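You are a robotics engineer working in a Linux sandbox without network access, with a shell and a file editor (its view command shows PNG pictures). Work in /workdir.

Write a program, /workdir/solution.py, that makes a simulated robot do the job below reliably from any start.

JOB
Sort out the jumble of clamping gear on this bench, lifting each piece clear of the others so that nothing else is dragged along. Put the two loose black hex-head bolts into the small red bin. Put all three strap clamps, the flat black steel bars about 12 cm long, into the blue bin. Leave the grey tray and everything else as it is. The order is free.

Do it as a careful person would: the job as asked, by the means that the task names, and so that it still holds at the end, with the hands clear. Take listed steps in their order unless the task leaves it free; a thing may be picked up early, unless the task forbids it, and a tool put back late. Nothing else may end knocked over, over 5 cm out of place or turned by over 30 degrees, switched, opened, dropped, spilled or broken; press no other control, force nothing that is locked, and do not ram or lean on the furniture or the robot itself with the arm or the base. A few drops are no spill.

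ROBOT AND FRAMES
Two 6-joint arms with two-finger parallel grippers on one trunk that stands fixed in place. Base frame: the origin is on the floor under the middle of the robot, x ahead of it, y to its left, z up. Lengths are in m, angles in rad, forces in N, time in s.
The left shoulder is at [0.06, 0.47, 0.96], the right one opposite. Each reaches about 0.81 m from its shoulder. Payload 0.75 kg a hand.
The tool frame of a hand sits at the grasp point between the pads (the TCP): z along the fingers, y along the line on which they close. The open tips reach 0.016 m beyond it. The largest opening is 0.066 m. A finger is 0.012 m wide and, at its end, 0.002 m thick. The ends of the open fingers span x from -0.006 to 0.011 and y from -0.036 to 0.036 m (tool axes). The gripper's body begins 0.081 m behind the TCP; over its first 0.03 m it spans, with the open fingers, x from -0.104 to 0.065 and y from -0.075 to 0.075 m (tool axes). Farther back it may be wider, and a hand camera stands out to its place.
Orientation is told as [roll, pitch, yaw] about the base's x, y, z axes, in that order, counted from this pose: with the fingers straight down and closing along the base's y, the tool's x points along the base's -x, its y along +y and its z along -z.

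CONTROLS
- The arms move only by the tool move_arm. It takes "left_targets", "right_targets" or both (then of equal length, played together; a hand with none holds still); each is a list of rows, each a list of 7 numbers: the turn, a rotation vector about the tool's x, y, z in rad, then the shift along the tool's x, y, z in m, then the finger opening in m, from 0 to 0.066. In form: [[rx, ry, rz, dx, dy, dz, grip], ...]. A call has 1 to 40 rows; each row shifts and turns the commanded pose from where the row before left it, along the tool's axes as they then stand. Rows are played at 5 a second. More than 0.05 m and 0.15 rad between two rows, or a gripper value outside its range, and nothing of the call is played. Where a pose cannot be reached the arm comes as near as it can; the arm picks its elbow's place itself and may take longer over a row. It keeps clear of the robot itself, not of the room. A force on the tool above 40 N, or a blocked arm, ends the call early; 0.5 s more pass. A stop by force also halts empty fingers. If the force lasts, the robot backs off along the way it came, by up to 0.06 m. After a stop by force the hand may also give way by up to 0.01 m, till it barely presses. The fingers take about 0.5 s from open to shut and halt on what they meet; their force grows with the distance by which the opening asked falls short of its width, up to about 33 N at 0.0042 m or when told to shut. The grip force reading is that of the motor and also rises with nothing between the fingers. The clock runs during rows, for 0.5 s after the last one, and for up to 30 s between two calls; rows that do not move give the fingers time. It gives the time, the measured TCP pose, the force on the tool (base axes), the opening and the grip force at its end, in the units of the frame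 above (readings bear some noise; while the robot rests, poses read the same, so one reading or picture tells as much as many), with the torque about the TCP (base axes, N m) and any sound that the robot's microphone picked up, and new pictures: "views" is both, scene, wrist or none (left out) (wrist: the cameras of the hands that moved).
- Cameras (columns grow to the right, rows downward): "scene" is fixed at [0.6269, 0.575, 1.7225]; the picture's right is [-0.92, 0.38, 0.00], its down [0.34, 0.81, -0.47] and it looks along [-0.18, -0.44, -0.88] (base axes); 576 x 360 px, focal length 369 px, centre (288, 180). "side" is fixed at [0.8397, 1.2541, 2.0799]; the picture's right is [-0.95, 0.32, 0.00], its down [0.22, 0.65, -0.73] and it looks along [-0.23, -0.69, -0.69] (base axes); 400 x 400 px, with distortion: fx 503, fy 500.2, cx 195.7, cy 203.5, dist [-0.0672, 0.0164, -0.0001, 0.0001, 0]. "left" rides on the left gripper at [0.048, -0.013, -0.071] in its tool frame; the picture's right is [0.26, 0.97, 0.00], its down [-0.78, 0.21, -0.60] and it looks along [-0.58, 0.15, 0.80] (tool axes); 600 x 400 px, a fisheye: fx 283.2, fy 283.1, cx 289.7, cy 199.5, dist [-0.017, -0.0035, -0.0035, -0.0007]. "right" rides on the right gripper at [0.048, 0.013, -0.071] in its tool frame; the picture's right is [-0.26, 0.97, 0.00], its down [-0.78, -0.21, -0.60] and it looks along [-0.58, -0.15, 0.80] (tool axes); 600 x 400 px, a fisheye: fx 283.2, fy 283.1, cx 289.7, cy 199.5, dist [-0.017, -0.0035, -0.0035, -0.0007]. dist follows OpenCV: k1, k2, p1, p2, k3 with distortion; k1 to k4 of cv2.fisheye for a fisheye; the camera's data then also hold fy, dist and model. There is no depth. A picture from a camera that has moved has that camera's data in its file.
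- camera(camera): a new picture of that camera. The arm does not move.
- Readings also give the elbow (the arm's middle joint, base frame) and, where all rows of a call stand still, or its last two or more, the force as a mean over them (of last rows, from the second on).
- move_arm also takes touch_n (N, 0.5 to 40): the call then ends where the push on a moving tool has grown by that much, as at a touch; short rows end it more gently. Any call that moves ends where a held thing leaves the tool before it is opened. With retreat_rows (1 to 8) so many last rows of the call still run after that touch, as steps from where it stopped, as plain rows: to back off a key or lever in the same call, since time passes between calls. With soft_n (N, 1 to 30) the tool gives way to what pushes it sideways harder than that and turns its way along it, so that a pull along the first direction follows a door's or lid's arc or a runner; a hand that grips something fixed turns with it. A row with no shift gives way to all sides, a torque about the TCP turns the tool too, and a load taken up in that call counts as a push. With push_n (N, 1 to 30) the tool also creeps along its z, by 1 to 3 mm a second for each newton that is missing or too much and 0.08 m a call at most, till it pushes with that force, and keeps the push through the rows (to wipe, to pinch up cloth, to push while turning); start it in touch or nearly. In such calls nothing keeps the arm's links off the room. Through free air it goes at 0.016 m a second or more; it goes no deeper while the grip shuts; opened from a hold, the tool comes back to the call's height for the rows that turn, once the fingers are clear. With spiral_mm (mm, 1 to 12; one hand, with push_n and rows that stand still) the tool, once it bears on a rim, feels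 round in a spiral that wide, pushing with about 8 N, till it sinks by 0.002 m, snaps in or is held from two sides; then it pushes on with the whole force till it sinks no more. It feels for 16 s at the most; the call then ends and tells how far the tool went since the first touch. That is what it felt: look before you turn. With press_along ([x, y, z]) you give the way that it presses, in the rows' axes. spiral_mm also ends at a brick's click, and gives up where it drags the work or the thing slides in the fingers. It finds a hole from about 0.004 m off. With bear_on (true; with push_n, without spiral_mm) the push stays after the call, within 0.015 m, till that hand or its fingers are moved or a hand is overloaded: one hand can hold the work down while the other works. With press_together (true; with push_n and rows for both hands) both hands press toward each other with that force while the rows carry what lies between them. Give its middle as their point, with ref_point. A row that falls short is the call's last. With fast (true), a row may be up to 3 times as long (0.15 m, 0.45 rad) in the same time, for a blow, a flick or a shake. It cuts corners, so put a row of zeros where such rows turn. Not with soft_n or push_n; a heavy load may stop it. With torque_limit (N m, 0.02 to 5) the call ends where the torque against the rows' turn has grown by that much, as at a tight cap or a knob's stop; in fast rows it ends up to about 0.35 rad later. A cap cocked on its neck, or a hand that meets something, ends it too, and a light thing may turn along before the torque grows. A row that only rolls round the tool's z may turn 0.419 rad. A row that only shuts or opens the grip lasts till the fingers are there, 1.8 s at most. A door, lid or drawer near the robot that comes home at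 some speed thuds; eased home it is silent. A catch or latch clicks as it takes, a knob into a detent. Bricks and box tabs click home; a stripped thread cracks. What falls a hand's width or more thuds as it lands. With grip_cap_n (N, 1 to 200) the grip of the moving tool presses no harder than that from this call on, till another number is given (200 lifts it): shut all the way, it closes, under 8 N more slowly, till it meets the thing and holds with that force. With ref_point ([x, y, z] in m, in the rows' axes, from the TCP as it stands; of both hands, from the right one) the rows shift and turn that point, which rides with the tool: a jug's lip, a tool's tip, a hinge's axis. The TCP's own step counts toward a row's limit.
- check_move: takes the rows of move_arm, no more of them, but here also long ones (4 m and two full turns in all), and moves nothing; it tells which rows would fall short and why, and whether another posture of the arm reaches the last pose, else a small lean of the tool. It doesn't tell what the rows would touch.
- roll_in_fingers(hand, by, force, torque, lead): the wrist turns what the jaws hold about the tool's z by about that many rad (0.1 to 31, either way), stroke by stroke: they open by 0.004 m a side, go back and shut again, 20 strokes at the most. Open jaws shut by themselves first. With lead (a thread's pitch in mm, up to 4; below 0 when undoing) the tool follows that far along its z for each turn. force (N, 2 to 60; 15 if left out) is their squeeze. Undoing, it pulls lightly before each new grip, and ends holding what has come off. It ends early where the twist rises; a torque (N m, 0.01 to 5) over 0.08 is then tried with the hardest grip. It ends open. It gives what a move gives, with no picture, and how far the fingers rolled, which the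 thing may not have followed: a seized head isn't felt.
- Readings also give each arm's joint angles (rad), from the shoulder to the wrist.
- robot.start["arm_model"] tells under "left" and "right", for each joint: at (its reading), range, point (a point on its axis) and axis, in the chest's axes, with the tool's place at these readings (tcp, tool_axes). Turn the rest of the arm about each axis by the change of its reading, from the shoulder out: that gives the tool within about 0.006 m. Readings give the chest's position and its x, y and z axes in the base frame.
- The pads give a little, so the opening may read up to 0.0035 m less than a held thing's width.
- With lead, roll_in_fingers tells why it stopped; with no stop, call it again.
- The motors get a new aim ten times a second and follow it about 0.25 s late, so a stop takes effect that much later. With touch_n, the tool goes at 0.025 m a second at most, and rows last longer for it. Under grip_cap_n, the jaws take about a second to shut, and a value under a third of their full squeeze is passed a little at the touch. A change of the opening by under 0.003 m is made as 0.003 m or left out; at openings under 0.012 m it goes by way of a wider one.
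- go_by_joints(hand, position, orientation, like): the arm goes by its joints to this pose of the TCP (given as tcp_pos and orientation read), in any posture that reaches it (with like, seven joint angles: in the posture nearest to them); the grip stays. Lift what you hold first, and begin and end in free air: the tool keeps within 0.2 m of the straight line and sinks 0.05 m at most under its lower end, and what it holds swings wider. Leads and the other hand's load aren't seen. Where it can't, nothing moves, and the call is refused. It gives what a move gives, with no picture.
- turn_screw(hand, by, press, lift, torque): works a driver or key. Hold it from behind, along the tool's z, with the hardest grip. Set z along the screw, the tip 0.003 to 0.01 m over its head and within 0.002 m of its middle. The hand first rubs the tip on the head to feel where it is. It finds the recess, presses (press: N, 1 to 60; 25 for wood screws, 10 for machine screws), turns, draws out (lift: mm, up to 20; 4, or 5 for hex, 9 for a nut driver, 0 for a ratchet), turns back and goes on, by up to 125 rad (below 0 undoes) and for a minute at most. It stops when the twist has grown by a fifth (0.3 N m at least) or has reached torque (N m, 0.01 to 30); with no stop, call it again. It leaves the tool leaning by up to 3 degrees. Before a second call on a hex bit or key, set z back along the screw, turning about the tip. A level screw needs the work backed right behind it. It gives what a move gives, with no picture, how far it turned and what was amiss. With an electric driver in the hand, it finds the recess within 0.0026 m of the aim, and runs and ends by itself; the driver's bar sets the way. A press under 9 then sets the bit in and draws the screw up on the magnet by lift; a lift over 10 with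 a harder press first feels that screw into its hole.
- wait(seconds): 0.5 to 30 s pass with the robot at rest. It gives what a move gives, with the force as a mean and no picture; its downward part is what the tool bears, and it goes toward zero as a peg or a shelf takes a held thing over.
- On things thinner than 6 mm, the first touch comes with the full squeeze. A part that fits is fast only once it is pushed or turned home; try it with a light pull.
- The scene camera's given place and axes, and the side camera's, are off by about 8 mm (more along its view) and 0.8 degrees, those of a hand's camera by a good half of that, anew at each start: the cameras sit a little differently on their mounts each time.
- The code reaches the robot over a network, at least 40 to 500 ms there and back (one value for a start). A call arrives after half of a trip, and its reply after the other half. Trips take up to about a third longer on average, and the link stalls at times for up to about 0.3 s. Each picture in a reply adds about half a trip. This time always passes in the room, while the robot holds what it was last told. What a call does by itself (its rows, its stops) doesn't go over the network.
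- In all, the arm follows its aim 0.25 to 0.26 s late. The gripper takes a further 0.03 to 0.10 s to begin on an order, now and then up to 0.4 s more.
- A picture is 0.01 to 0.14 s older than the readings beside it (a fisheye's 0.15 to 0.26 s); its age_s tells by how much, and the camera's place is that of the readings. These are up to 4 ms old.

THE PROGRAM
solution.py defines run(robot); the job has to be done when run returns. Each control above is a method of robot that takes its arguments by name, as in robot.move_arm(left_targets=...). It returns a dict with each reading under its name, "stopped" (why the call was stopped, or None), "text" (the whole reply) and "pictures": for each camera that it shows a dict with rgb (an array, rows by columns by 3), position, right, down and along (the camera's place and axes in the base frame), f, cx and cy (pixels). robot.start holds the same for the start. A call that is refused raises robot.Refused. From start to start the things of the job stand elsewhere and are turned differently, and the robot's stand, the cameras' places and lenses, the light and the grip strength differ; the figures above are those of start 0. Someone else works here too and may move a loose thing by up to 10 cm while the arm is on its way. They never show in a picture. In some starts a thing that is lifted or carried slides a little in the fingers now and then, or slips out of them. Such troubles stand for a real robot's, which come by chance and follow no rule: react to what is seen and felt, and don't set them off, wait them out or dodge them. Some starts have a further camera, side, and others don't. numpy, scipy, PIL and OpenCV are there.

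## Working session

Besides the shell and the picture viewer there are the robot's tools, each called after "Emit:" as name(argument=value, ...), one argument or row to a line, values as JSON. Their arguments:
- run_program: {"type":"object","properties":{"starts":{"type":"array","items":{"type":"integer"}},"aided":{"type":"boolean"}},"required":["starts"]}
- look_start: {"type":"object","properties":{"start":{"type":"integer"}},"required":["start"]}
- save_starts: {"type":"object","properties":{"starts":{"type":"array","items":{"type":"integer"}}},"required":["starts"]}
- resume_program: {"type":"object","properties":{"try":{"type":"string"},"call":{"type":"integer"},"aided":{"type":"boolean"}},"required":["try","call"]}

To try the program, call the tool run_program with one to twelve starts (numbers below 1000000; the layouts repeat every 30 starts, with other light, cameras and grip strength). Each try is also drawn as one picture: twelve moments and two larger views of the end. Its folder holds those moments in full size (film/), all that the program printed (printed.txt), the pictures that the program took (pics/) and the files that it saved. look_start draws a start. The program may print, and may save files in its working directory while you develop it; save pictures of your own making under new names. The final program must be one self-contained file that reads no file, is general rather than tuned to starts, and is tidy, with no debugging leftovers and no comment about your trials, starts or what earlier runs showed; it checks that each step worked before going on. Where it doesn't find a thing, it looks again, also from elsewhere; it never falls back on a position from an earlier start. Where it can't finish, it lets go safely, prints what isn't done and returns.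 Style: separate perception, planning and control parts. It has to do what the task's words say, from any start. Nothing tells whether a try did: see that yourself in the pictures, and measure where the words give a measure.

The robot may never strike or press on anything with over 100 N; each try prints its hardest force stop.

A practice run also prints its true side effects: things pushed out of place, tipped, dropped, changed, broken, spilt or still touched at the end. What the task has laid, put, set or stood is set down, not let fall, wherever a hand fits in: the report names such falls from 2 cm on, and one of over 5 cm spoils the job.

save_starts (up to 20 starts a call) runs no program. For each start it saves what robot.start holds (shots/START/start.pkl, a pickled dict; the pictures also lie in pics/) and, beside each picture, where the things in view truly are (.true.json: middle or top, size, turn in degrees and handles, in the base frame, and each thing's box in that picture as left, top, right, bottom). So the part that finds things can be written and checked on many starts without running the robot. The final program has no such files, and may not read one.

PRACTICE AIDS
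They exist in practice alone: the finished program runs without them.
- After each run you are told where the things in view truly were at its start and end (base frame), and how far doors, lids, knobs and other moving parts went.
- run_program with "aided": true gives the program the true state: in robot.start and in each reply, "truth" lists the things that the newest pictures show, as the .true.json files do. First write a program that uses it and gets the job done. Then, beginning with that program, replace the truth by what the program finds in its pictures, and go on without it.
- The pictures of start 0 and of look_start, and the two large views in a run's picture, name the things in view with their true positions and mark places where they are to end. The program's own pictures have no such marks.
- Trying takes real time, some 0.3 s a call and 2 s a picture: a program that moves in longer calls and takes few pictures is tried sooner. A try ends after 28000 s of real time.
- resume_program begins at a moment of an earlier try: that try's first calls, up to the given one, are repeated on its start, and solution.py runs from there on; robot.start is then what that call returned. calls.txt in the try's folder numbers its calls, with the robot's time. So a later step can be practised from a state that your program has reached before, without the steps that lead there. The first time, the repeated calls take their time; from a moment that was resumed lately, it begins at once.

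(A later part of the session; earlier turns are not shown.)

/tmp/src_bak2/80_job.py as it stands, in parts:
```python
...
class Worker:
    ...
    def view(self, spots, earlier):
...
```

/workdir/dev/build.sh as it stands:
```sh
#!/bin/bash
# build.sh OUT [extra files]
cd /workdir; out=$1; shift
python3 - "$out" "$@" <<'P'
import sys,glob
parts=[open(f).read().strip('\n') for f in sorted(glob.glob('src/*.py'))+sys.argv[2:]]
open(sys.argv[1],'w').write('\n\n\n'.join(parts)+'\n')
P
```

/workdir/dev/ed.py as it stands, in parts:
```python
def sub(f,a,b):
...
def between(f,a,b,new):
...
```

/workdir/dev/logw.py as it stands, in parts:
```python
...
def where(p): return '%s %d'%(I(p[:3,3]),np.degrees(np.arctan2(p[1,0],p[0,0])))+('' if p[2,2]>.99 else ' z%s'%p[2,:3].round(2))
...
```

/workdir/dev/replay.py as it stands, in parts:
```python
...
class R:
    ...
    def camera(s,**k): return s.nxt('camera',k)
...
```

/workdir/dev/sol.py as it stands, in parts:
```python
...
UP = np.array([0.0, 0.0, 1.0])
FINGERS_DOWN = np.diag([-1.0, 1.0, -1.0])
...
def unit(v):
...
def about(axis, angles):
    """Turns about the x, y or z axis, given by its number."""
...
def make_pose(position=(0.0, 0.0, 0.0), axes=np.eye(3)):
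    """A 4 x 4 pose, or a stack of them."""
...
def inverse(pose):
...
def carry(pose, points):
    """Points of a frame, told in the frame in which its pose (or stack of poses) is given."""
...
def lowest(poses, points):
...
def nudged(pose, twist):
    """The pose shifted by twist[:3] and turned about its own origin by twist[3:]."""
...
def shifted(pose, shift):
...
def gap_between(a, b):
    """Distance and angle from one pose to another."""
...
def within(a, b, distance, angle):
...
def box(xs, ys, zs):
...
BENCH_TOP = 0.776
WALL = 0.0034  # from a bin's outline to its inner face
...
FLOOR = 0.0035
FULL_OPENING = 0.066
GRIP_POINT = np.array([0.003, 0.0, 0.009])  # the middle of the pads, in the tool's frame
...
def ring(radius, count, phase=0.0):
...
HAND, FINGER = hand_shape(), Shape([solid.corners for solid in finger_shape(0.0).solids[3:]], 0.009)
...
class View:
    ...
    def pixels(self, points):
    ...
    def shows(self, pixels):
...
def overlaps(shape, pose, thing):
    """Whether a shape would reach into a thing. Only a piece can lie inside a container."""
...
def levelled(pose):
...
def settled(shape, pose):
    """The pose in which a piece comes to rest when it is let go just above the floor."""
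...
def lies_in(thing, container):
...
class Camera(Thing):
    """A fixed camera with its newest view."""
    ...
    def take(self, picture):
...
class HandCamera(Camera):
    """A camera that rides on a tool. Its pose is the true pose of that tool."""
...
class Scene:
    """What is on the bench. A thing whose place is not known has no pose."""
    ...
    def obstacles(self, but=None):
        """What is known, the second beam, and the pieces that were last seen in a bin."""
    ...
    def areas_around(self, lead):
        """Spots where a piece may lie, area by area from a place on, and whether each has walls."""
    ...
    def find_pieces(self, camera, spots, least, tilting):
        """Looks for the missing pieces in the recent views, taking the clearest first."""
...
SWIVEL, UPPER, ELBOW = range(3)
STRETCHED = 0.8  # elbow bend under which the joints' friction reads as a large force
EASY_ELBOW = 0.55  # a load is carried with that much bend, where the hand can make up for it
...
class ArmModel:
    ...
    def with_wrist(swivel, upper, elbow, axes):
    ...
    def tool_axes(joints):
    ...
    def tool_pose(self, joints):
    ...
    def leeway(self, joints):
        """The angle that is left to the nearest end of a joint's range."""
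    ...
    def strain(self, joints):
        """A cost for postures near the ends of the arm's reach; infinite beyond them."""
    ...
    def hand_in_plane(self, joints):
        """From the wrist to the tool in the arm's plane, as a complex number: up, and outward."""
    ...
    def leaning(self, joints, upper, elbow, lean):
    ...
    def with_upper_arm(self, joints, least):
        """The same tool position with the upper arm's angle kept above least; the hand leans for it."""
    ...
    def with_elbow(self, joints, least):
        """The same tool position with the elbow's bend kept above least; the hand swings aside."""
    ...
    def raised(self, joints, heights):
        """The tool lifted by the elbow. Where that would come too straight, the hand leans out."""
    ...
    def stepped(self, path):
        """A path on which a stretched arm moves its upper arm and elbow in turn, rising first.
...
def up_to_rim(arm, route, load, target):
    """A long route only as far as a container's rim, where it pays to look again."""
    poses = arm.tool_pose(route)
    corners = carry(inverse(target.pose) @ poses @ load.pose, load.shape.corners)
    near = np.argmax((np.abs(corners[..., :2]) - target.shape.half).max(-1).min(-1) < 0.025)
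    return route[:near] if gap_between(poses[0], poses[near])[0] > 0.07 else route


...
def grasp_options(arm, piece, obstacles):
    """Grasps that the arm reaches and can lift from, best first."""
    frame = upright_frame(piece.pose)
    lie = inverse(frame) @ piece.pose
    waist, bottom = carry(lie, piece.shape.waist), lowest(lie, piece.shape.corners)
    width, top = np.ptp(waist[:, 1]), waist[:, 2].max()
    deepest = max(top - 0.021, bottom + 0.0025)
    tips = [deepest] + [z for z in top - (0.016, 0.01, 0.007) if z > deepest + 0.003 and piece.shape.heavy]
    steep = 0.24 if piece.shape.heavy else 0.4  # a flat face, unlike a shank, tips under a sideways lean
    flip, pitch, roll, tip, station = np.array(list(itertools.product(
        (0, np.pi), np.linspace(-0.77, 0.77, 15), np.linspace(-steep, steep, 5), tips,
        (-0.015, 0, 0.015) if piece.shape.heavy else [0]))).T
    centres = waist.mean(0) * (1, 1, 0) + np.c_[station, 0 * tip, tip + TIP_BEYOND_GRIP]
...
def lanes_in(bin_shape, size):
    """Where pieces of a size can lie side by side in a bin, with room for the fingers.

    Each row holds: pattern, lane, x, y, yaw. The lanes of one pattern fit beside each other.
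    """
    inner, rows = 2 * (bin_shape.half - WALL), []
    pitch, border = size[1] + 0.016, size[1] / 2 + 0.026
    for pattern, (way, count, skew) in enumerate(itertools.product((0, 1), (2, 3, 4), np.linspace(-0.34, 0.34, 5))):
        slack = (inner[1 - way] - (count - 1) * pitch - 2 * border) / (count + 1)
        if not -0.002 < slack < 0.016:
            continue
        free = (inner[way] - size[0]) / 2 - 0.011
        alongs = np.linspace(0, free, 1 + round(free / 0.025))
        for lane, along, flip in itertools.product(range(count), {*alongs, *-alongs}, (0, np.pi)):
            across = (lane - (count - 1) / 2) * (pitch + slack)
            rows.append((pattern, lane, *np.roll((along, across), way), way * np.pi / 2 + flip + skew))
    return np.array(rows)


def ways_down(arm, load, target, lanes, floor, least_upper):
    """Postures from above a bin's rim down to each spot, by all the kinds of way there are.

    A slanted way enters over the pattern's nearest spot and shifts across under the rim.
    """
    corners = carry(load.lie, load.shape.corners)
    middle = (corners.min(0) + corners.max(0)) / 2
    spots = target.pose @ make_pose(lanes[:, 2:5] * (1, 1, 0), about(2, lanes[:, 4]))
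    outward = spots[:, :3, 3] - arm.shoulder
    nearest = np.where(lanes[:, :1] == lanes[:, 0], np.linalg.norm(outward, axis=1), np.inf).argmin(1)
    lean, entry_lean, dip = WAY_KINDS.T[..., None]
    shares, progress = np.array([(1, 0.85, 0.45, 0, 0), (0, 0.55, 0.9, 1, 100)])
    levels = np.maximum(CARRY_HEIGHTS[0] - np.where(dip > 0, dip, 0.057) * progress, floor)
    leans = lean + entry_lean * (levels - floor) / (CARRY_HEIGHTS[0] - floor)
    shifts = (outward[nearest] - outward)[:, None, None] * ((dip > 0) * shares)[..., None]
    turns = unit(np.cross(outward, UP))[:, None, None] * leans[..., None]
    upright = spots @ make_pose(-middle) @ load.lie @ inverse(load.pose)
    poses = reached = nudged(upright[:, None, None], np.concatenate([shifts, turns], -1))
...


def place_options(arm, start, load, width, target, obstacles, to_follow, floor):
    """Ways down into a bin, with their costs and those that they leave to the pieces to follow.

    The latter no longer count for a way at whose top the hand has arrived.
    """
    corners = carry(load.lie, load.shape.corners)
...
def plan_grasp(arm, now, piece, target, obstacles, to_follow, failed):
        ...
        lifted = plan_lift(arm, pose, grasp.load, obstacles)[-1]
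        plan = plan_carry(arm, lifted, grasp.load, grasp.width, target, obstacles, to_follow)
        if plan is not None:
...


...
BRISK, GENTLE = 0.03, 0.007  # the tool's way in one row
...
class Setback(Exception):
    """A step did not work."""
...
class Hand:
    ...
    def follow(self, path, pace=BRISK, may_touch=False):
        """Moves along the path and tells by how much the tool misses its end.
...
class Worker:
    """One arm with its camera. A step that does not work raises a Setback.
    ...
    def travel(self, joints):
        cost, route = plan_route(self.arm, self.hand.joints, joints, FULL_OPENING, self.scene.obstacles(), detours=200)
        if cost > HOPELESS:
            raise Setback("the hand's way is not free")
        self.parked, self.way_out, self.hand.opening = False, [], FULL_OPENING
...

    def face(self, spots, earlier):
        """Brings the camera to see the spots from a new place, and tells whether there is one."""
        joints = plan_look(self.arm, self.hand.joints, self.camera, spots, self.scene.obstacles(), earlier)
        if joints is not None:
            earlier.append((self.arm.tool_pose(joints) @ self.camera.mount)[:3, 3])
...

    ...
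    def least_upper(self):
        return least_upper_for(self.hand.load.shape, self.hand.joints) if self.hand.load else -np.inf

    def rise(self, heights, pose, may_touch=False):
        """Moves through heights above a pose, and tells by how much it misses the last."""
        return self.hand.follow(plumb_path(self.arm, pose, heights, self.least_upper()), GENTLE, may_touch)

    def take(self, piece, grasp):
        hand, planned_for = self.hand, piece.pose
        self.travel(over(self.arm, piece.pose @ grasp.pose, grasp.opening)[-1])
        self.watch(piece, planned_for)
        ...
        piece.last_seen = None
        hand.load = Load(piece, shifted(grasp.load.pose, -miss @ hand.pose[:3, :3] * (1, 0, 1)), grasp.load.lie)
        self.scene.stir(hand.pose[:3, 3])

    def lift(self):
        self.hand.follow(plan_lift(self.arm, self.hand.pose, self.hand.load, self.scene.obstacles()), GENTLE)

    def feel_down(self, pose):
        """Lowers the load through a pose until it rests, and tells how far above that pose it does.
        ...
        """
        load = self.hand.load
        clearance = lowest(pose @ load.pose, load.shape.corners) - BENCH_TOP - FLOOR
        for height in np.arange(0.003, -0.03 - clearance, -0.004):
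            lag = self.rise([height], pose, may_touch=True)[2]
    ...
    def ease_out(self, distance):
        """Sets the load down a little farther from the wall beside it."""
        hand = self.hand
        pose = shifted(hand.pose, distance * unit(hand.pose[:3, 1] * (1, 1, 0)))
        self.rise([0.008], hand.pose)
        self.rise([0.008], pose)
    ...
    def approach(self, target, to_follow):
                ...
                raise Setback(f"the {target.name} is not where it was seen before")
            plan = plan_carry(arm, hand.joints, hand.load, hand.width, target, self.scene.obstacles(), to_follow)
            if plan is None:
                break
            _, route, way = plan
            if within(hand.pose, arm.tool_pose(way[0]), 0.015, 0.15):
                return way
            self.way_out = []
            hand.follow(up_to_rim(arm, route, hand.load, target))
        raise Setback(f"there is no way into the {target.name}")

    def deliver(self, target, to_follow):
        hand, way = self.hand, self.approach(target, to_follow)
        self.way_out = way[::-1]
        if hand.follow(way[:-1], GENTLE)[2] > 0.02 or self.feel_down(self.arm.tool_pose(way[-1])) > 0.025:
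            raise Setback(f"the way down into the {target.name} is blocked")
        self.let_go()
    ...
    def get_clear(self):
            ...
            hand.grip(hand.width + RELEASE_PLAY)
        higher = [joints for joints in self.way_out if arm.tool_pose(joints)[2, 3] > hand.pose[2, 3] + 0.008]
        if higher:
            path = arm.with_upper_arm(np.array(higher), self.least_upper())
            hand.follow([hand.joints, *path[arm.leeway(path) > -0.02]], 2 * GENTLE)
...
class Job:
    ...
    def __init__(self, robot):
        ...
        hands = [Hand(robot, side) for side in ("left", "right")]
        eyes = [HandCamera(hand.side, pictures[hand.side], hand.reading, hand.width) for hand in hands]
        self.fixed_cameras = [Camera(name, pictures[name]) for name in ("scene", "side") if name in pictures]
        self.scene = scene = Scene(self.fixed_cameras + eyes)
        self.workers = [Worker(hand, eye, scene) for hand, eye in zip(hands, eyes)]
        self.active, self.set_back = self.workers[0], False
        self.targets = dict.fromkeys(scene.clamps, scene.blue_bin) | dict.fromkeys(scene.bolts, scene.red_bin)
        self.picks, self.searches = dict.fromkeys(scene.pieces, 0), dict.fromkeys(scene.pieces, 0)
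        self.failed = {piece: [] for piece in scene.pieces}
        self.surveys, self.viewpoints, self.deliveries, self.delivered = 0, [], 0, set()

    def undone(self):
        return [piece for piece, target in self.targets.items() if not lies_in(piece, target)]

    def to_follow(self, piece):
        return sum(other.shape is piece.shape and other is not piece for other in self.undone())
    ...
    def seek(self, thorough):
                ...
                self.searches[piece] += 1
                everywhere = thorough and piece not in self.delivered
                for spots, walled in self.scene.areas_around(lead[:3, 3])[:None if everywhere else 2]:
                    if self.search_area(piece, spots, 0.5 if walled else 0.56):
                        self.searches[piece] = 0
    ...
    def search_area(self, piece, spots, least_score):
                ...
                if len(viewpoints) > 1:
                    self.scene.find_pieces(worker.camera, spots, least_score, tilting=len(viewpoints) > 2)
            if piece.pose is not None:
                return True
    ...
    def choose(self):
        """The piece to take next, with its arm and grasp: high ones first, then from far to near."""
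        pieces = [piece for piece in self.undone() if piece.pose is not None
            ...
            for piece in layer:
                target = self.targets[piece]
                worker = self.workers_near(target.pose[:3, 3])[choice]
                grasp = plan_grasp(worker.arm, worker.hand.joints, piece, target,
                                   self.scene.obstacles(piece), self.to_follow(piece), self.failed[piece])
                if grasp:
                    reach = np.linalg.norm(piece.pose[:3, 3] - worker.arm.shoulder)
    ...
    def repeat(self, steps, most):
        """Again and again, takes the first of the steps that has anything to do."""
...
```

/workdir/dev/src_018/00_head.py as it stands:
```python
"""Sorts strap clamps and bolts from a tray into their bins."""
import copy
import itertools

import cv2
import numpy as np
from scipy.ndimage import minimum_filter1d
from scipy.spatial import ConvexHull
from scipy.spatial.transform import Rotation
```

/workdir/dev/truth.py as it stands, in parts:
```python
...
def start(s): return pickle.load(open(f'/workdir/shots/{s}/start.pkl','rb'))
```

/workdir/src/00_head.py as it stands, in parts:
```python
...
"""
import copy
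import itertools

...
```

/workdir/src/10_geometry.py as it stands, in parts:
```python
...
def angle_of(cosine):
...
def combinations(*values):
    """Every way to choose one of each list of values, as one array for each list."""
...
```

```bash
cd /workdir; rm src/65_plan.py
cat > src/64_route.py <<'E'
# --------------------------------------------------------------------------------------
# Planning: routes
# --------------------------------------------------------------------------------------

CARRY_HEIGHTS = BENCH_TOP + np.array([0.086, 0.098, 0.112])  # of the lowest point of hand and load
HEIGHT_COSTS = np.array([1.4, 0.4, 0.0])
CLUTTER_HEIGHT = BENCH_TOP + 0.08  # the other things on the bench stay below it
CEILING = BENCH_TOP + 0.4  # the tapping arm's bars run above it
BEST_SIGHT = unit(np.array([-0.32, 0.0, 0.95]))  # from a hand's camera, clear of the fingers
DRAWN_IN, PARKED = (0.42, 1.75), (0.42, 1.5)  # upper arm and elbow
DETOUR = np.array([0.5, 0.4, 0.5, 0.8, 0.6, 1.5])  # how far each joint strays on a detour
ROUTE_LEANS = np.linspace(-0.48, 0.48, 9)
HOPELESS = 15.0  # a plan of this cost is not tried
FINGER_EDGES = FINGER.corners[[(0, 3), (2, 4), (1, 5), (1, 6)], :]
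FINGER_POINTS = np.vstack([np.linspace(*edge, 17) for edge in FINGER_EDGES]
                          + [FINGER.points[FINGER.points[:, 2] < -0.038][::2]])


def finger_points(side, offsets):
    return (FINGER_POINTS + np.multiply.outer(offsets, [[0.0, 1.0, 0.0]])) * (1, side, 1)


def hand_points(opening, load=None):
    """Points on the edges of the hand and of its load, in the tool's frame."""
    parts = [HAND.points, HAND.corners] + [finger_points(side, opening / 2) for side in (1, -1)]
    if load is not None:
        shape = load.shape
        spine = np.linspace(*shape.ends, 14)
        parts.append(carry(load.pose, np.vstack([shape.corners, shape.points[::2], spine])))
    return np.vstack(parts)


def top_of(thing):
    return carry(thing.pose, thing.shape.corners)[:, 2].max()


def crowding(points, obstacles):
    """A cost for each cloud of points: 0 in the open, 1 at a touch, steep beyond."""
    cost, flat = np.zeros(points.shape[:-2]), points.reshape(-1, 3)
    columns = np.ascontiguousarray(flat.T)
    for thing in obstacles:
        bulk, margin = thing.shape.bulk, thing.shape.margin
        corners = carry(thing.pose, bulk.corners).T
        near = ((columns > corners.min(1, keepdims=True) - margin)
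                & (columns < corners.max(1, keepdims=True) + margin)).all(0)
        gaps = np.full(len(flat), margin)
        gaps[near] = bulk.distance(carry(inverse(thing.pose), flat[near]), margin)
        gap = gaps.reshape(points.shape[:-1]).min(-1)
        cost += ((1 - gap / margin) ** 2 - 1500 * np.minimum(gap, 0)) * margin / 0.008
    return cost


def low_body_cost(poses):
    """A cost for tool poses that bring the hand's body down among the things on the bench."""
    return (np.maximum(CLUTTER_HEIGHT - lowest(poses, HAND.corners), 0) / 0.035) ** 2


def dense(corners, step=0.07):
    """A path of joint angles through corners, in small steps."""
    parts = [np.linspace(a, b, int(np.abs(b - a).max() / step) + 2)[1:]
             for a, b in zip(corners, corners[1:])]
    return np.vstack([corners[0]] + parts)


def plumb_path(arm, poses, heights, least_upper=-np.inf):
    """Joint angles at heights straight above tool poses."""
    above = shifted(poses[..., None, :, :], np.multiply.outer(heights, UP))
    return arm.with_upper_arm(arm.joints(above), least_upper)


def over(arm, pose, opening):
    """The postures straight above a pose, up to the height at which the hand travels."""
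    rise = CARRY_HEIGHTS[0] - lowest(pose, hand_points(opening))
    return plumb_path(arm, pose, np.linspace(0, rise, 9))


def least_upper_for(shape, joints):
    """The shoulder can hold and lower a heavy load at a distance, but it cannot raise it."""
    return joints[..., UPPER] if shape.heavy else -np.inf


def cheapest_track(costs):
    """A column for each row, beginning and ending by the middle one and never skipping any."""
    columns, middle = np.arange(costs.shape[1]), costs.shape[1] // 2
    totals, track = [1e9 * (columns != middle)], [middle]
    for row in np.minimum(costs, 1e6):
        totals.append(row + minimum_filter1d(totals[-1], 3))
    for total in totals[:0:-1]:
        track.append(np.where(abs(columns - track[-1]) < 2, total, np.inf).argmin())
    return track[:0:-1]


def raised_path(arm, corners, points, obstacles, leans):
    """The way through some postures, raised above all that is on the bench.

    Where that gives more room, the hand takes on one of the leans.
    """
    path = np.pad(dense(corners), ((len(leans) // 3,), (0,)), "edge")
    layers = np.tile(path[:, None, None], (1, len(leans), len(CARRY_HEIGHTS), 1))
    layers = arm.leaning(layers, layers[..., UPPER], layers[..., ELBOW], leans[:, None])
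    poses = arm.tool_pose(path)
    climb = np.maximum(0.024 - 0.5 * np.linalg.norm((poses - poses[0])[:, :2, 3], axis=1), 0)
    heights = np.maximum(CARRY_HEIGHTS - np.outer(climb, (1, 0, 0)), lowest(poses, points)[:, None])
    for _ in range(3):
        layers = arm.raised(layers, heights[:, None] - lowest(arm.tool_pose(layers), points))
    costs = HEIGHT_COSTS + arm.strain(layers) + crowding(arm.swept(layers, points[::3]), obstacles)
    track = np.arange(len(path)), cheapest_track(costs.min(2) + 2.5 * np.abs(leans))
    path = layers[(*track, minimum_filter1d(costs[track].argmin(1), 3))]
    return dense(arm.stepped(dense([corners[0], *path, corners[-1]])))


def path_cost(arm, path, points, obstacles):
    """A cost for coming near things, going high and tilting; infinite beyond the arm's reach."""
    if arm.leeway(path).min() < min(arm.leeway(path[0]), 0) - 0.02:
        return np.inf
    swept = arm.swept(path, points)
    tops = swept[:, :len(points), 2].max(1)
    costs = crowding(swept, obstacles) + 40 * np.maximum(tops - max(tops[0], CEILING), 0)
    tilts = angle_of(-arm.tool_axes(path)[:, 2, 2])
    costs += 6 * np.maximum(tilts - max(tilts[0], tilts[-1], 0.8), 0) ** 2
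    unavoidable = max(costs[0] - 3, 0)
    return costs.max() - unavoidable + 0.5 * costs.mean()


def swung_in(arm, start, goal):
    """Two postures just beyond the ends of a way, with the hand leaning toward the shoulder."""
    ends = np.array([start, goal])
    ends[:, SWIVEL] += 0.15 * np.sign(ends[:, SWIVEL] - ends[::-1, SWIVEL])
    lean = np.pi + 0.2 - np.angle(arm.hand_in_plane(ends)) % (2 * np.pi)
    return arm.leaning(ends, *np.outer(start[1:3], (1, 1)), lean)


def plain_vias(arm, start, goal, heavy):
    """Pairs of postures to pass on a way: straight on, or swivelling at one reach."""
    vias = [np.linspace(start, goal, 4)[1:3]]
    for reach in [start[1:3], goal[1:3]] + ([] if heavy else [DRAWN_IN]):
        vias.append(np.array([np.r_[end[0], reach, end[3:]] for end in (start, goal)]))
    return vias + ([swung_in(arm, start, goal)] if heavy else [])


def plan_route(arm, start, goal, opening, obstacles, load=None, detours=0):
    """The cost and path of the best way between two postures. If it is tight, detours are tried."""
    points = hand_points(opening, load)
    plain = plain_vias(arm, start, goal, load and load.shape.heavy)
    best_cost, best_path, best_vias = np.inf, None, plain[0]
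    random = np.random.default_rng(0)
    for rank in range(len(plain) + detours):
        is_plain = rank < len(plain)
        handicap = 0.15 * rank if is_plain else 0.8
        if best_cost < handicap + 0.15:
            break
        if is_plain:
            vias = plain[rank]
        else:
            parent = best_vias if rank % 3 else plain[random.integers(len(plain))]
            vias = parent + random.normal(size=(2, 6)) * DETOUR * random.random(6) ** 2
        corners = [start, *vias, goal]
        winding = (np.abs(np.diff(corners, axis=0)).sum(0) - np.abs(goal - start)).sum()
        for leans in (np.zeros(1), ROUTE_LEANS):
            path = raised_path(arm, corners, points, obstacles, leans)
            cost = path_cost(arm, path, points, obstacles) + 0.1 * winding + handicap
            if cost < best_cost:
                best_cost, best_path, best_vias = cost, path, vias
            if best_cost < 2 or not is_plain:
                break
    return best_cost, best_path


def plan_park(arm, obstacles):
    """A posture near the shoulder with room all round."""
    swivels = -np.sign(arm.shoulder[1]) * np.array([0.15, -0.15, 0.3, 0.45])
    postures = arm.with_wrist(swivels, *np.outer(PARKED, np.ones(4)), FINGERS_DOWN)
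    swept, room = arm.swept(postures, hand_points(FULL_OPENING)), np.full(4, 0.06)
    for thing in obstacles:
        gaps = thing.shape.bulk.distance(carry(inverse(thing.pose), swept), 0.06)
        room = np.minimum(room, gaps.min(1))
    return postures[room.argmax()]


def plan_look(arm, now, camera, spots, obstacles, earlier):
    """A posture from which the camera sees most of the spots anew, or None."""
    centre = spots.mean(0)
    bearing = np.arctan2(*(centre - arm.shoulder)[1::-1])
    swing, pitch, spin, distance = combinations(
        (-0.5, 0, 0.5), (0, 0.25, 0.5, 0.75), (-0.8, -0.4, 0, 0.4, 0.8), (0.19, 0.24, 0.3, 0.4))
    axes = about(2, bearing + swing) @ about(1, -pitch) @ about(2, spin) @ FINGERS_DOWN
    ahead = camera.mount[:3, 3] + distance[:, None] * BEST_SIGHT
    poses = make_pose(centre, axes) @ make_pose(-ahead)
    joints, points, eyes = arm.joints(poses), hand_points(FULL_OPENING), poses @ camera.mount
    shown = camera.view.shows(camera.view.pixels(carry(inverse(eyes), spots))).mean(1)
    costs = (arm.strain(joints) + 3 * crowding(arm.swept(joints, points[::3]), obstacles)
             + 5 * (1 - shown + distance) + 2 * pitch ** 2 + 0.05 * np.abs(joints - now).sum(-1))
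    for eye in earlier:
        costs += 3 * np.exp(-((eyes[:, :3, 3] - eye) ** 2).sum(1) / 0.08 ** 2)
    heights = carry(poses, points)[..., 2]
    costs[(heights.min(1) < CARRY_HEIGHTS[1]) | (heights.max(1) > CEILING)] = np.inf
    costs[joints[:, ELBOW] < 0.6] = np.inf
    for i in np.argsort(costs)[:6]:
        if (costs[i] < HOPELESS
                and plan_route(arm, now, joints[i], FULL_OPENING, obstacles)[0] < HOPELESS / 4):
            return joints[i]
    return None
E
cat > src/66_place.py <<'E'
# --------------------------------------------------------------------------------------
# Planning: places in a bin
# --------------------------------------------------------------------------------------

# Each kind of way down: the hand's outward lean at the floor, its further lean at the rim,
# and how far it sinks while it shifts across.
WAY_KINDS = box((0.0, 0.13, 0.26), (0.0, 0.2), (0.0, 0.034))
RELEASE_PLAY = 0.011  # by how much the fingers open to let go
NO_LANE = 9.0  # the cost of leaving a piece no room in its bin

Carry = collections.namedtuple("Carry", "cost route way_down")


def lanes_in(shape, size):
    """Where pieces of a size can lie side by side in a bin, with room for the fingers.

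    Each row holds: pattern, lane, x, y, yaw. The lanes of one pattern fit beside each other.
    """
    inner, rows = 2 * (shape.half - WALL), []
    pitch, border = size[1] + 0.016, size[1] / 2 + 0.026
    patterns = itertools.product((0, 1), (2, 3, 4), np.linspace(-0.34, 0.34, 5))
    for pattern, (way, count, skew) in enumerate(patterns):
        slack = (inner[1 - way] - (count - 1) * pitch - 2 * border) / (count + 1)
        if not -0.002 < slack < 0.016:
            continue
        free = (inner[way] - size[0]) / 2 - 0.011
        alongs = np.linspace(0, free, 1 + round(free / 0.025))
        for lane, along, flip in itertools.product(range(count), {*alongs, *-alongs}, (0, np.pi)):
            across = (lane - (count - 1) / 2) * (pitch + slack)
            x, y = np.roll((along, across), way)
            rows.append((pattern, lane, x, y, way * np.pi / 2 + flip + skew))
    return np.array(rows)


def ways_down(arm, load, target, lanes, floor, least_upper):
    """Postures from above a bin's rim down to each spot, by all the kinds of way there are.

    A slanted way enters over the pattern's nearest spot and shifts across under the rim.
    """
    corners = carry(load.lie, load.shape.corners)
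    middle = (corners.min(0) + corners.max(0)) / 2
    spots = target.pose @ make_pose(lanes[:, 2:5] * (1, 1, 0), about(2, lanes[:, 4]))
    outward = spots[:, :3, 3] - arm.shoulder
    same_pattern = lanes[:, :1] == lanes[:, 0]
    nearest = np.where(same_pattern, np.linalg.norm(outward, axis=1), np.inf).argmin(1)
    lean, entry_lean, dip = WAY_KINDS.T[..., None]
    shares, progress = np.array([(1, 0.85, 0.45, 0, 0), (0, 0.55, 0.9, 1, 100)])
    levels = np.maximum(CARRY_HEIGHTS[0] - np.where(dip > 0, dip, 0.057) * progress, floor)
    leans = lean + entry_lean * (levels - floor) / (CARRY_HEIGHTS[0] - floor)
    shifts = (outward[nearest] - outward)[:, None, None] * ((dip > 0) * shares)[..., None]
    turns = unit(np.cross(outward, UP))[:, None, None] * leans[..., None]
    upright = spots @ make_pose(-middle) @ load.lie @ inverse(load.pose)
    poses = reached = nudged(upright[:, None, None], np.concatenate([shifts, turns], -1))
    for _ in range(5):
        misses = levels - lowest(reached, carry(load.pose, load.shape.corners))
        poses = shifted(poses, np.multiply.outer(misses, UP))
        ways = arm.with_upper_arm(arm.joints(poses), least_upper)
        ways = arm.with_elbow(ways, np.minimum(ways[..., -1:, ELBOW], EASY_ELBOW))
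        reached = arm.tool_pose(ways)
    return ways.reshape(-1, len(shares), 6)


def awkwardness(arm, ways, load, floor):
    """A cost for each way down: for straining the arm, and for leaving the load high or tilted."""
    poses, kinds = arm.tool_pose(ways), np.tile(WAY_KINDS, (len(ways) // len(WAY_KINDS), 1))
    lying = poses[:, -1] @ load.pose @ inverse(load.lie)
    fall = lying[:, 2, 3] + lowest(load.lie, load.shape.corners) - floor
    swing = np.ptp(ways, axis=1).max(-1)
    stretching = np.ptp(np.minimum(ways[:, :-1, ELBOW], STRETCHED), axis=1) * (kinds[:, 2] > 0)
    return ((arm.strain(ways) + low_body_cost(poses)).max(-1) + (fall / 0.012) ** 2
            + 12 * (1 - lying[:, 2, 2]) + kinds @ (0, 2, 9) + 60 * stretching
            + np.where(swing < 1.0, swing ** 2, np.inf))


def costs_left_over(keys, lane_of, costs, to_follow):
    """For each way down, what it will cost the pieces to follow to take the lanes beside it."""
    lane_costs = np.array([costs[lane_of == i].min(initial=NO_LANE) for i in range(len(keys))])
    left_over = np.zeros(len(costs))
    for i, (pattern, lane) in enumerate(keys):
        others = sorted(lane_costs[(keys[:, 0] == pattern) & (keys[:, 1] != lane)])
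        left_over[lane_of == i] = 0.5 * sum((others + [NO_LANE] * to_follow)[:to_follow])
    return left_over


def place_options(arm, start, load, width, target, obstacles, to_follow, floor):
    """Ways down into a bin, with their costs and those that they leave to the pieces to follow.

    The latter no longer count for a way at whose top the hand has arrived.
    """
    lanes = lanes_in(target.shape, np.ptp(carry(load.lie, load.shape.corners), axis=0))
    ways = ways_down(arm, load, target, lanes, floor, least_upper_for(load.shape, start))
    change = np.abs(ways[:, 0] - start).sum(-1)
    costs = awkwardness(arm, ways, load, floor) + 0.05 * change ** 2

    keys, lane_of = np.unique(lanes[:, :2].repeat(len(WAY_KINDS), 0), axis=0, return_inverse=True)
    points = hand_points(width + RELEASE_PLAY / 2, load)
    kept = np.flatnonzero(costs < min(costs.min() + 5, HOPELESS))
    rough = crowding(arm.swept(ways[kept][:, (0, 3, 4)], points[::8]), obstacles).max(-1)
    order = kept[np.argsort(costs[kept] + rough)]
    kept = np.concatenate([order[lane_of[order] == lane][:5] for lane in range(len(keys))])
    costs = costs[kept] + crowding(arm.swept(ways[kept], points), obstacles).max(-1)
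    left_over = costs_left_over(keys, lane_of[kept], costs, to_follow)
    return costs, (left_over + 1.2) * np.minimum(change[kept] / 0.6, 1), ways[kept]


def plan_carry(arm, start, load, width, target, obstacles, to_follow):
    """The best Carry that brings a load into its bin, or None.

    Only where the bin's floor has no room is the load laid on what is there already.
    """
    tops = [top_of(thing) + 0.002 for thing in obstacles
            if thing.shape is load.shape and lies_in(thing, target)]
    for storey, floor in enumerate([BENCH_TOP + FLOOR] + sorted(tops)[-1:]):
        costs, left_over, ways = place_options(
            arm, start, load, width, target, obstacles, to_follow, floor)
        totals = np.where(costs < HOPELESS, costs + left_over, np.inf)
        best = Carry(np.inf, None, None)
        for i in np.argsort(totals)[:8]:
            if totals[i] < best.cost - 1.5:
                cost, route = plan_route(arm, start, ways[i, 0], width, obstacles, load)
                if cost < HOPELESS and cost + totals[i] < best.cost:
                    best = Carry(cost + totals[i], route, ways[i])
        if best.route is not None:
            return best._replace(cost=best.cost + storey * HOPELESS)
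    return None


def up_to_rim(arm, route, load, target):
    """A long route only as far as a container's rim, where it pays to look again."""
    poses = arm.tool_pose(route)
    corners = carry(inverse(target.pose) @ poses @ load.pose, load.shape.corners)
    near = np.argmax((np.abs(corners[..., :2]) - target.shape.half).max(-1).min(-1) < 0.025)
    return route[:near] if gap_between(poses[0], poses[near])[0] > 0.07 else route
E
cat > src/68_grasp.py <<'E'
# --------------------------------------------------------------------------------------
# Planning: grasps
# --------------------------------------------------------------------------------------

TIP_BEYOND_GRIP = 0.007
FIRM_DEPTH = 0.013  # how far the fingers have to reach down a piece to carry it
PLAYS = np.array([0.004, 0.006, 0.009, 0.012])  # gaps between an open finger and the piece


class Load:
    """A piece in the fingers. pose is in the tool's frame, lie in the piece's upright frame."""

    def __init__(self, piece, pose, lie):
        self.piece, self.shape, self.pose, self.lie = piece, piece.shape, pose, lie


class Grasp:
    """One way to take a piece. pose is that of the open hand in the piece's frame.

    A shallow grasp beside a wall serves only to ease the piece out, along the tool's y.
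    """

    def __init__(self, cost, shut_pose, width, depth, plays, load):
        self.cost, self.width, self.depth, self.load = cost, width, depth, load
        self.ease_out = (depth < FIRM_DEPTH) * np.sign(plays[0] - plays[1]) * 0.017
        plays = np.minimum(plays, plays.min() + 0.004)
        self.pose = shut_pose @ make_pose((0, (plays[0] - plays[1]) / 2, 0))
        self.opening = width + plays.sum()


def from_the_top(pieces):
    """The pieces in groups: those that lean on something, then the clamps, then the bolts."""
    def depth(piece):
        lies_flat = piece.pose[2, 3] < settled(piece.shape, piece.pose)[2, 3] + 0.008
        return lies_flat, not piece.shape.heavy

    return [list(group) for _, group in itertools.groupby(sorted(pieces, key=depth), depth)]


def upright_frame(pose):
    """A frame at a lying piece: x along it, y across the faces to grip, z up."""
    side = min(pose[:3, 1:3].T, key=lambda axis: abs(axis[2]))
    along = min(pose[:3, 0], np.cross(pose[:3, 0], side), key=lambda axis: abs(axis[2]))
    side = side * np.copysign(1, np.cross(along, side)[2])
    return make_pose(pose[:3, 3], np.c_[along, side, np.cross(along, side)])


def holds_on(shape, lie):
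    """All ways to hold a piece, in its upright frame.

    Gives their costs and depths, the tool's poses as the fingers shut, and its poses once the
    piece has come square to them.
    """
    waist = carry(lie, shape.waist)
    top = waist[:, 2].max()
    deepest = max(top - 0.021, lowest(lie, shape.corners) + 0.0025)
    tips, stations, steep = [deepest], [0], 0.4
    if shape.heavy:
        tips += [z for z in top - (0.016, 0.01, 0.007) if z > deepest + 0.003]
        stations, steep = (-0.015, 0, 0.015), 0.24  # a flat face tips under a sideways lean
    flip, pitch, roll, tip, station = combinations(
        (0, np.pi), np.linspace(-0.77, 0.77, 15), np.linspace(-steep, steep, 5), tips, stations)
    centres = waist.mean(0) * (1, 1, 0) + np.c_[station, 0 * tip, tip + TIP_BEYOND_GRIP]
    square = about(2, flip) @ FINGERS_DOWN @ about(1, pitch)
    shut, held = (make_pose(centres, axes) @ make_pose(-GRIP_POINT)
                  for axes in (about(0, roll) @ square, square))
    costs = (0.8 * pitch ** 2 + 0.7 * (roll / steep) ** 2 + 130 * (tip - deepest)
             + 70 * np.abs(station))
    return costs, top - tip, shut, held


def finger_room(poses, side, width, ground, obstacles):
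    """For each tool pose, the cost of the room that one finger has, and the play to give it."""
    points = carry(poses[:, None], finger_points(side, width / 2 + PLAYS))
    grounded = np.maximum(ground + 0.001 - points[..., 2].min(-1), 0)
    tightness = (crowding(points, obstacles).cumsum(-1) + 2 * (1 - PLAYS / PLAYS[-1]) ** 2
                 + (grounded / 0.004) ** 2)
    return tightness.min(-1), PLAYS[tightness.argmin(-1)]


def grasp_options(arm, piece, obstacles):
    """Grasps that the arm reaches and can lift from, best first, and few of each attitude."""
    frame = upright_frame(piece.pose)
    lie, ground = inverse(frame) @ piece.pose, lowest(piece.pose, piece.shape.corners)
    width = np.ptp(carry(lie, piece.shape.waist)[:, 1])
    ground = frame[2, 3] + lowest(lie, piece.shape.corners)
    costs, depths, shut, held = holds_on(piece.shape, lie)
    poses = frame @ shut
    joints = arm.joints(poses)
    lifts = plumb_path(arm, poses, [0.025, 0.05], least_upper_for(piece.shape, joints[:, None]))
    costs = costs + arm.strain(joints) + arm.strain(lifts).max(-1)
    costs, depths, poses, held, lifts = (values[np.isfinite(costs)]
                                         for values in (costs, depths, poses, held, lifts))

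    plays = np.zeros((len(poses), 2))
    for finger, side in enumerate((1, -1)):
        tightness, plays[:, finger] = finger_room(poses, side, width, ground, obstacles)
        costs += tightness
    costs[(depths < FIRM_DEPTH) & (plays[:, 0] == plays[:, 1])] = np.inf
    body = carry(np.concatenate([poses[:, None], arm.tool_pose(lifts[:, -1:])], 1), HAND.points)
    costs = costs + crowding(body, obstacles + [piece]).max(-1) + low_body_cost(poses)

    counts = collections.Counter()
    for i in np.argsort(costs):
        attitude = held[i, :3, :3].tobytes()
        counts[attitude] += 1
        if counts[attitude] <= 3:
            load = Load(piece, inverse(held[i]) @ lie, lie)
            yield Grasp(costs[i], inverse(piece.pose) @ poses[i], width, depths[i], plays[i], load)


def plan_lift(arm, pose, load, obstacles):
    """The way up from a grasp, which begins by drawing the piece away from its neighbours."""
    shifts = np.vstack([(0, 0), ring(0.004, 8), ring(0.008, 8)]) @ levelled(pose)[:3, :2].T
    points = carry(shifted(pose, shifts + 0.008 * UP), hand_points(0.02, load))
    shift = shifts[np.argmin(crowding(points, obstacles) + 3 * np.abs(shifts).sum(1))]
    return plumb_path(arm, shifted(pose, shift), np.linspace(0.006, 0.05, 5),
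                      least_upper_for(load.shape, arm.joints(pose)))


def plan_grasp(arm, now, piece, target, obstacles, to_follow, failed):
    """The grasp that serves best for the whole way of a piece into its bin, or None."""
    best_cost, best, tried = np.inf, None, [grasp.pose for grasp in failed]
    for grasp in grasp_options(arm, piece, obstacles):
        good_enough = best_cost < grasp.cost + 0.35 * len(tried) + 1.2 < HOPELESS
        if good_enough or grasp.cost > min(best_cost, HOPELESS):
            break
        pose = piece.pose @ grasp.pose
        eased = shifted(piece.pose, grasp.ease_out * pose[:3, 1] * (1, 1, 0))
        if any(within(grasp.pose, other, 0.012, 0.13) for other in tried):
            continue
        if grasp.ease_out and any(overlaps(piece.shape, eased, other) for other in obstacles):
            continue
        tried.append(grasp.pose)
        above = over(arm, pose, grasp.opening)[-1]
        tightness = (crowding(arm.swept(above, hand_points(FULL_OPENING)), obstacles)
                     + arm.strain(above))
        if tightness >= HOPELESS / 2:
            continue
        lifted = plan_lift(arm, pose, grasp.load, obstacles)[-1]
        if plan := plan_carry(arm, lifted, grasp.load, grasp.width, target, obstacles, to_follow):
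            cost = grasp.cost + tightness + plan.cost + 0.05 * np.abs(above - now).sum()
            if cost < best_cost:
                best_cost, best = cost, grasp
    return best
E
PYTHONPATH=dev python3 - <<'E'
from ed import *
sub('00_head.py','import copy\n','import collections\nimport copy\n')
sub('68_grasp.py','    lie, ground = inverse(frame) @ piece.pose, lowest(piece.pose, piece.shape.corners)\n','    lie = inverse(frame) @ piece.pose\n')
sub('68_grasp.py','''    costs, depths, poses, held, lifts = (values[np.isfinite(costs)]
                                         for values in (costs, depths, poses, held, lifts))
''','''    reached = np.isfinite(costs)
    costs, depths, poses, held, lifts = (v[reached] for v in (costs, depths, poses, held, lifts))
''')
f='80_worker.py'
sub(f,'''        cost, route = plan_route(self.arm, self.hand.joints, joints, FULL_OPENING, self.scene.obstacles(), detours=200)
''','''        cost, route = plan_route(self.arm, self.hand.joints, joints, FULL_OPENING,
                                 self.scene.obstacles(), detours=200)
''')
sub(f,'''        joints = plan_look(self.arm, self.hand.joints, self.camera, spots, self.scene.obstacles(), earlier)
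''','''        obstacles = self.scene.obstacles()
        joints = plan_look(self.arm, self.hand.joints, self.camera, spots, obstacles, earlier)
''')
sub(f,'''        return least_upper_for(self.hand.load.shape, self.hand.joints) if self.hand.load else -np.inf
''','''        load = self.hand.load
        return least_upper_for(load.shape, self.hand.joints) if load else -np.inf
''')
sub(f,'''        return self.hand.follow(plumb_path(self.arm, pose, heights, self.least_upper()), GENTLE, may_touch)
''','''        path = plumb_path(self.arm, pose, heights, self.least_upper())
        return self.hand.follow(path, GENTLE, may_touch)
''')
sub(f,'''    def take(self, piece, grasp):
''','''    def take(self, piece, grasp):
        """Comes down on a piece, looking twice on the way, and shuts the fingers on it."""
''')
sub(f,'''        hand.load = Load(piece, shifted(grasp.load.pose, -miss @ hand.pose[:3, :3] * (1, 0, 1)), grasp.load.lie)
''','''        held = shifted(grasp.load.pose, -miss @ hand.pose[:3, :3] * (1, 0, 1))
        hand.load = Load(piece, held, grasp.load.lie)
''')
sub(f,'''        self.hand.follow(plan_lift(self.arm, self.hand.pose, self.hand.load, self.scene.obstacles()), GENTLE)
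''','''        hand = self.hand
        hand.follow(plan_lift(self.arm, hand.pose, hand.load, self.scene.obstacles()), GENTLE)
''')
between(f,'            plan = plan_carry(','        raise Setback(f"there is no way','''            plan = plan_carry(arm, hand.joints, hand.load, hand.width, target,
                              self.scene.obstacles(), to_follow)
            if plan is None:
                break
            if within(hand.pose, arm.tool_pose(plan.way_down[0]), 0.015, 0.15):
                return plan.way_down
            self.way_out = []
            hand.follow(up_to_rim(arm, plan.route, hand.load, target))
''')
sub(f,'''    def deliver(self, target, to_follow):
''','''    def deliver(self, target, to_follow):
        """Sets the load down in a container, leaving room for so many more, and looks at it."""
''')
sub(f,'''        if hand.follow(way[:-1], GENTLE)[2] > 0.02 or self.feel_down(self.arm.tool_pose(way[-1])) > 0.025:
''','''        if (hand.follow(way[:-1], GENTLE)[2] > 0.02
                or self.feel_down(self.arm.tool_pose(way[-1])) > 0.025):
''')
sub(f,'''        higher = [joints for joints in self.way_out if arm.tool_pose(joints)[2, 3] > hand.pose[2, 3] + 0.008]
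''','''        higher = [joints for joints in self.way_out
                  if arm.tool_pose(joints)[2, 3] > hand.pose[2, 3] + 0.008]
''')
f='90_job.py'
between(f,'        eyes = [HandCamera','    def undone','''        eyes = [HandCamera(hand.side, pictures[hand.side], hand.reading, hand.width)
                for hand in hands]
        self.fixed_cameras = [Camera(name, pictures[name])
                              for name in ("scene", "side") if name in pictures]
        self.scene = scene = Scene(self.fixed_cameras + eyes)
        self.workers = [Worker(hand, eye, scene) for hand, eye in zip(hands, eyes)]
        self.active, self.set_back = self.workers[0], False
        self.targets = (dict.fromkeys(scene.clamps, scene.blue_bin)
                        | dict.fromkeys(scene.bolts, scene.red_bin))
        self.picks, self.searches = collections.Counter(), collections.Counter()
        self.failed = {piece: [] for piece in scene.pieces}
        self.surveys, self.viewpoints, self.deliveries, self.delivered = 0, [], 0, set()

''')
sub(f,'''                everywhere = thorough and piece not in self.delivered
                for spots, walled in self.scene.areas_around(lead[:3, 3])[:None if everywhere else 2]:
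''','''                areas = self.scene.areas_around(lead[:3, 3])
                everywhere = thorough and piece not in self.delivered
                for spots, walled in areas if everywhere else areas[:2]:
''')
sub(f,'''                    self.scene.find_pieces(worker.camera, spots, least_score, tilting=len(viewpoints) > 2)
''','''                    tilting = len(viewpoints) > 2
                    self.scene.find_pieces(worker.camera, spots, least_score, tilting)
''')
sub(f,'high ones first, then from far to near.','high ones first, then far ones.')
sub(f,'''                grasp = plan_grasp(worker.arm, worker.hand.joints, piece, target,
                                   self.scene.obstacles(piece), self.to_follow(piece), self.failed[piece])
''','''                grasp = plan_grasp(worker.arm, worker.hand.joints, piece, target, obstacles,
                                   self.to_follow(piece), self.failed[piece])
''')
sub(f,'''                target = self.targets[piece]
''','''                target, obstacles = self.targets[piece], self.scene.obstacles(piece)
''')
E
awk 'length>100{print FILENAME":"FNR": "$0}' src/*.py; dev/build.sh dev/sol.py; cd dev; export OMP_NUM_THREADS=1; (python3 replay.py 018_start38 & python3 replay.py 018_start4; wait); grep -l route_through *.py
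```

```text
safe_019.pyTraceback (most recent call last):
  File "/workdir/dev/replay.py", line 19, in <module>
    r=R(); t=time.time(); sol.run(r); print(sys.argv[1],'same',r.i,'of',len(CALLS)-1,'worst %.1e'%r.worst,'%.0fs'%(time.time()-t))
                          ~~~~~~~^^^
  File "/workdir/dev/sol.py", line 2255, in run
    Job(robot).run()
    ~~~~~~~~~~~~~~^^
  File "/workdir/dev/sol.py", line 2246, in run
    self.find_fixtures()
    ~~~~~~~~~~~~~~~~~~^^
  File "/workdir/dev/sol.py", line 2117, in find_fixtures
    self.scene.find_fixtures()
    ~~~~~~~~~~~~~~~~~~~~~~~~^^
  File "/workdir/dev/sol.py", line 1023, in find_fixtures
    thing.pose = self.vote(thing.shape)
                 ~~~~~~~~~^^^^^^^^^^^^^
  File "/workdir/dev/sol.py", line 1041, in vote
    lists = [search.candidates(spots, tilting) for search, tilting in zip(searches, loose)]
             ~~~~~~~~~~~~~~~~~^^^^^^^^^^^^^^^^
  File "/workdir/dev/sol.py", line 721, in candidates
    for pose in self.narrow_down(resting_poses(shape, spots, slant), 8, tilting):
                ~~~~~~~~~~~~~~~~^^^^^^^^^^^^^^^^^^^^^^^^^^^^^^^^^^^^^^^^^^^^^^^^
  File "/workdir/dev/sol.py", line 702, in narrow_down
    scores = self.rough_scores(poses, share * step, int(110 / share))
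  File "/workdir/dev/sol.py", line 690, in rough_scores
    self.outline_scores(part, tolerance, samples).sum(0) * (0.4 + self.colour_scores(part))
    ~~~~~~~~~~~~~~~~~~~^^^^^^^^^^^^^^^^^^^^^^^^^^
  File "/workdir/dev/sol.py", line 675, in outline_scores
    sums += [np.bincount(groups[kept], term, groups.size) for term in terms]
ValueError: operands could not be broadcast together with shapes (4,5056) (4,462624) (4,5056) 
Traceback (most recent call last):
  File "/workdir/dev/replay.py", line 19, in <module>
    r=R(); t=time.time(); sol.run(r); print(sys.argv[1],'same',r.i,'of',len(CALLS)-1,'worst %.1e'%r.worst,'%.0fs'%(time.time()-t))
                          ~~~~~~~^^^
  File "/workdir/dev/sol.py", line 2255, in run
    Job(robot).run()
    ~~~~~~~~~~~~~~^^
  File "/workdir/dev/sol.py", line 2246, in run
    self.find_fixtures()
    ~~~~~~~~~~~~~~~~~~^^
  File "/workdir/dev/sol.py", line 2117, in find_fixtures
    self.scene.find_fixtures()
    ~~~~~~~~~~~~~~~~~~~~~~~~^^
  File "/workdir/dev/sol.py", line 1023, in find_fixtures
    thing.pose = self.vote(thing.shape)
                 ~~~~~~~~~^^^^^^^^^^^^^
  File "/workdir/dev/sol.py", line 1041, in vote
    lists = [search.candidates(spots, tilting) for search, tilting in zip(searches, loose)]
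             ~~~~~~~~~~~~~~~~~^^^^^^^^^^^^^^^^
  File "/workdir/dev/sol.py", line 721, in candidates
    for pose in self.narrow_down(resting_poses(shape, spots, slant), 8, tilting):
                ~~~~~~~~~~~~~~~~^^^^^^^^^^^^^^^^^^^^^^^^^^^^^^^^^^^^^^^^^^^^^^^^
  File "/workdir/dev/sol.py", line 702, in narrow_down
    scores = self.rough_scores(poses, share * step, int(110 / share))
  File "/workdir/dev/sol.py", line 690, in rough_scores
    self.outline_scores(part, tolerance, samples).sum(0) * (0.4 + self.colour_scores(part))
    ~~~~~~~~~~~~~~~~~~~^^^^^^^^^^^^^^^^^^^^^^^^^^
  File "/workdir/dev/sol.py", line 675, in outline_scores
    sums += [np.bincount(groups[kept], term, groups.size) for term in terms]
ValueError: operands could not be broadcast together with shapes (4,5160) (4,472140) (4,5160) 
```

```bash
cd /workdir; sed -i 's/term, groups.size) for/term, sums.shape[1]) for/' src/35_search.py; dev/build.sh dev/sol.py; cd dev; export OMP_NUM_THREADS=1; (python3 replay.py 018_start38 2>&1 | tail -4 & python3 replay.py 018_start4 2>&1 | tail -4; wait)
```

```text
Setback: the strap clamp slipped out
Setback: the strap clamp slipped out
018_start38 same 161 of 161 worst 0.0e+00 92s
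Setback: the strap clamp slipped out
018_start4 same 146 of 146 worst 0.0e+00 132s
```

```bash
cd /workdir; cp -r src dev/src_020; dev/build.sh solution.py dev/logw.py; cd dev; export OMP_NUM_THREADS=1; (nohup sh -c 'nice python3 fake.py piece 0 1 3 4 6 7 8 9 10 11 12 13 > /tmp/h_piece 2>&1; nice python3 fake.py bin 0 1 3 4 6 7 8 9 10 11 12 13 14 16 > /tmp/h_bin 2>&1' >/dev/null 2>&1 &)
```

```text
(no output)
```

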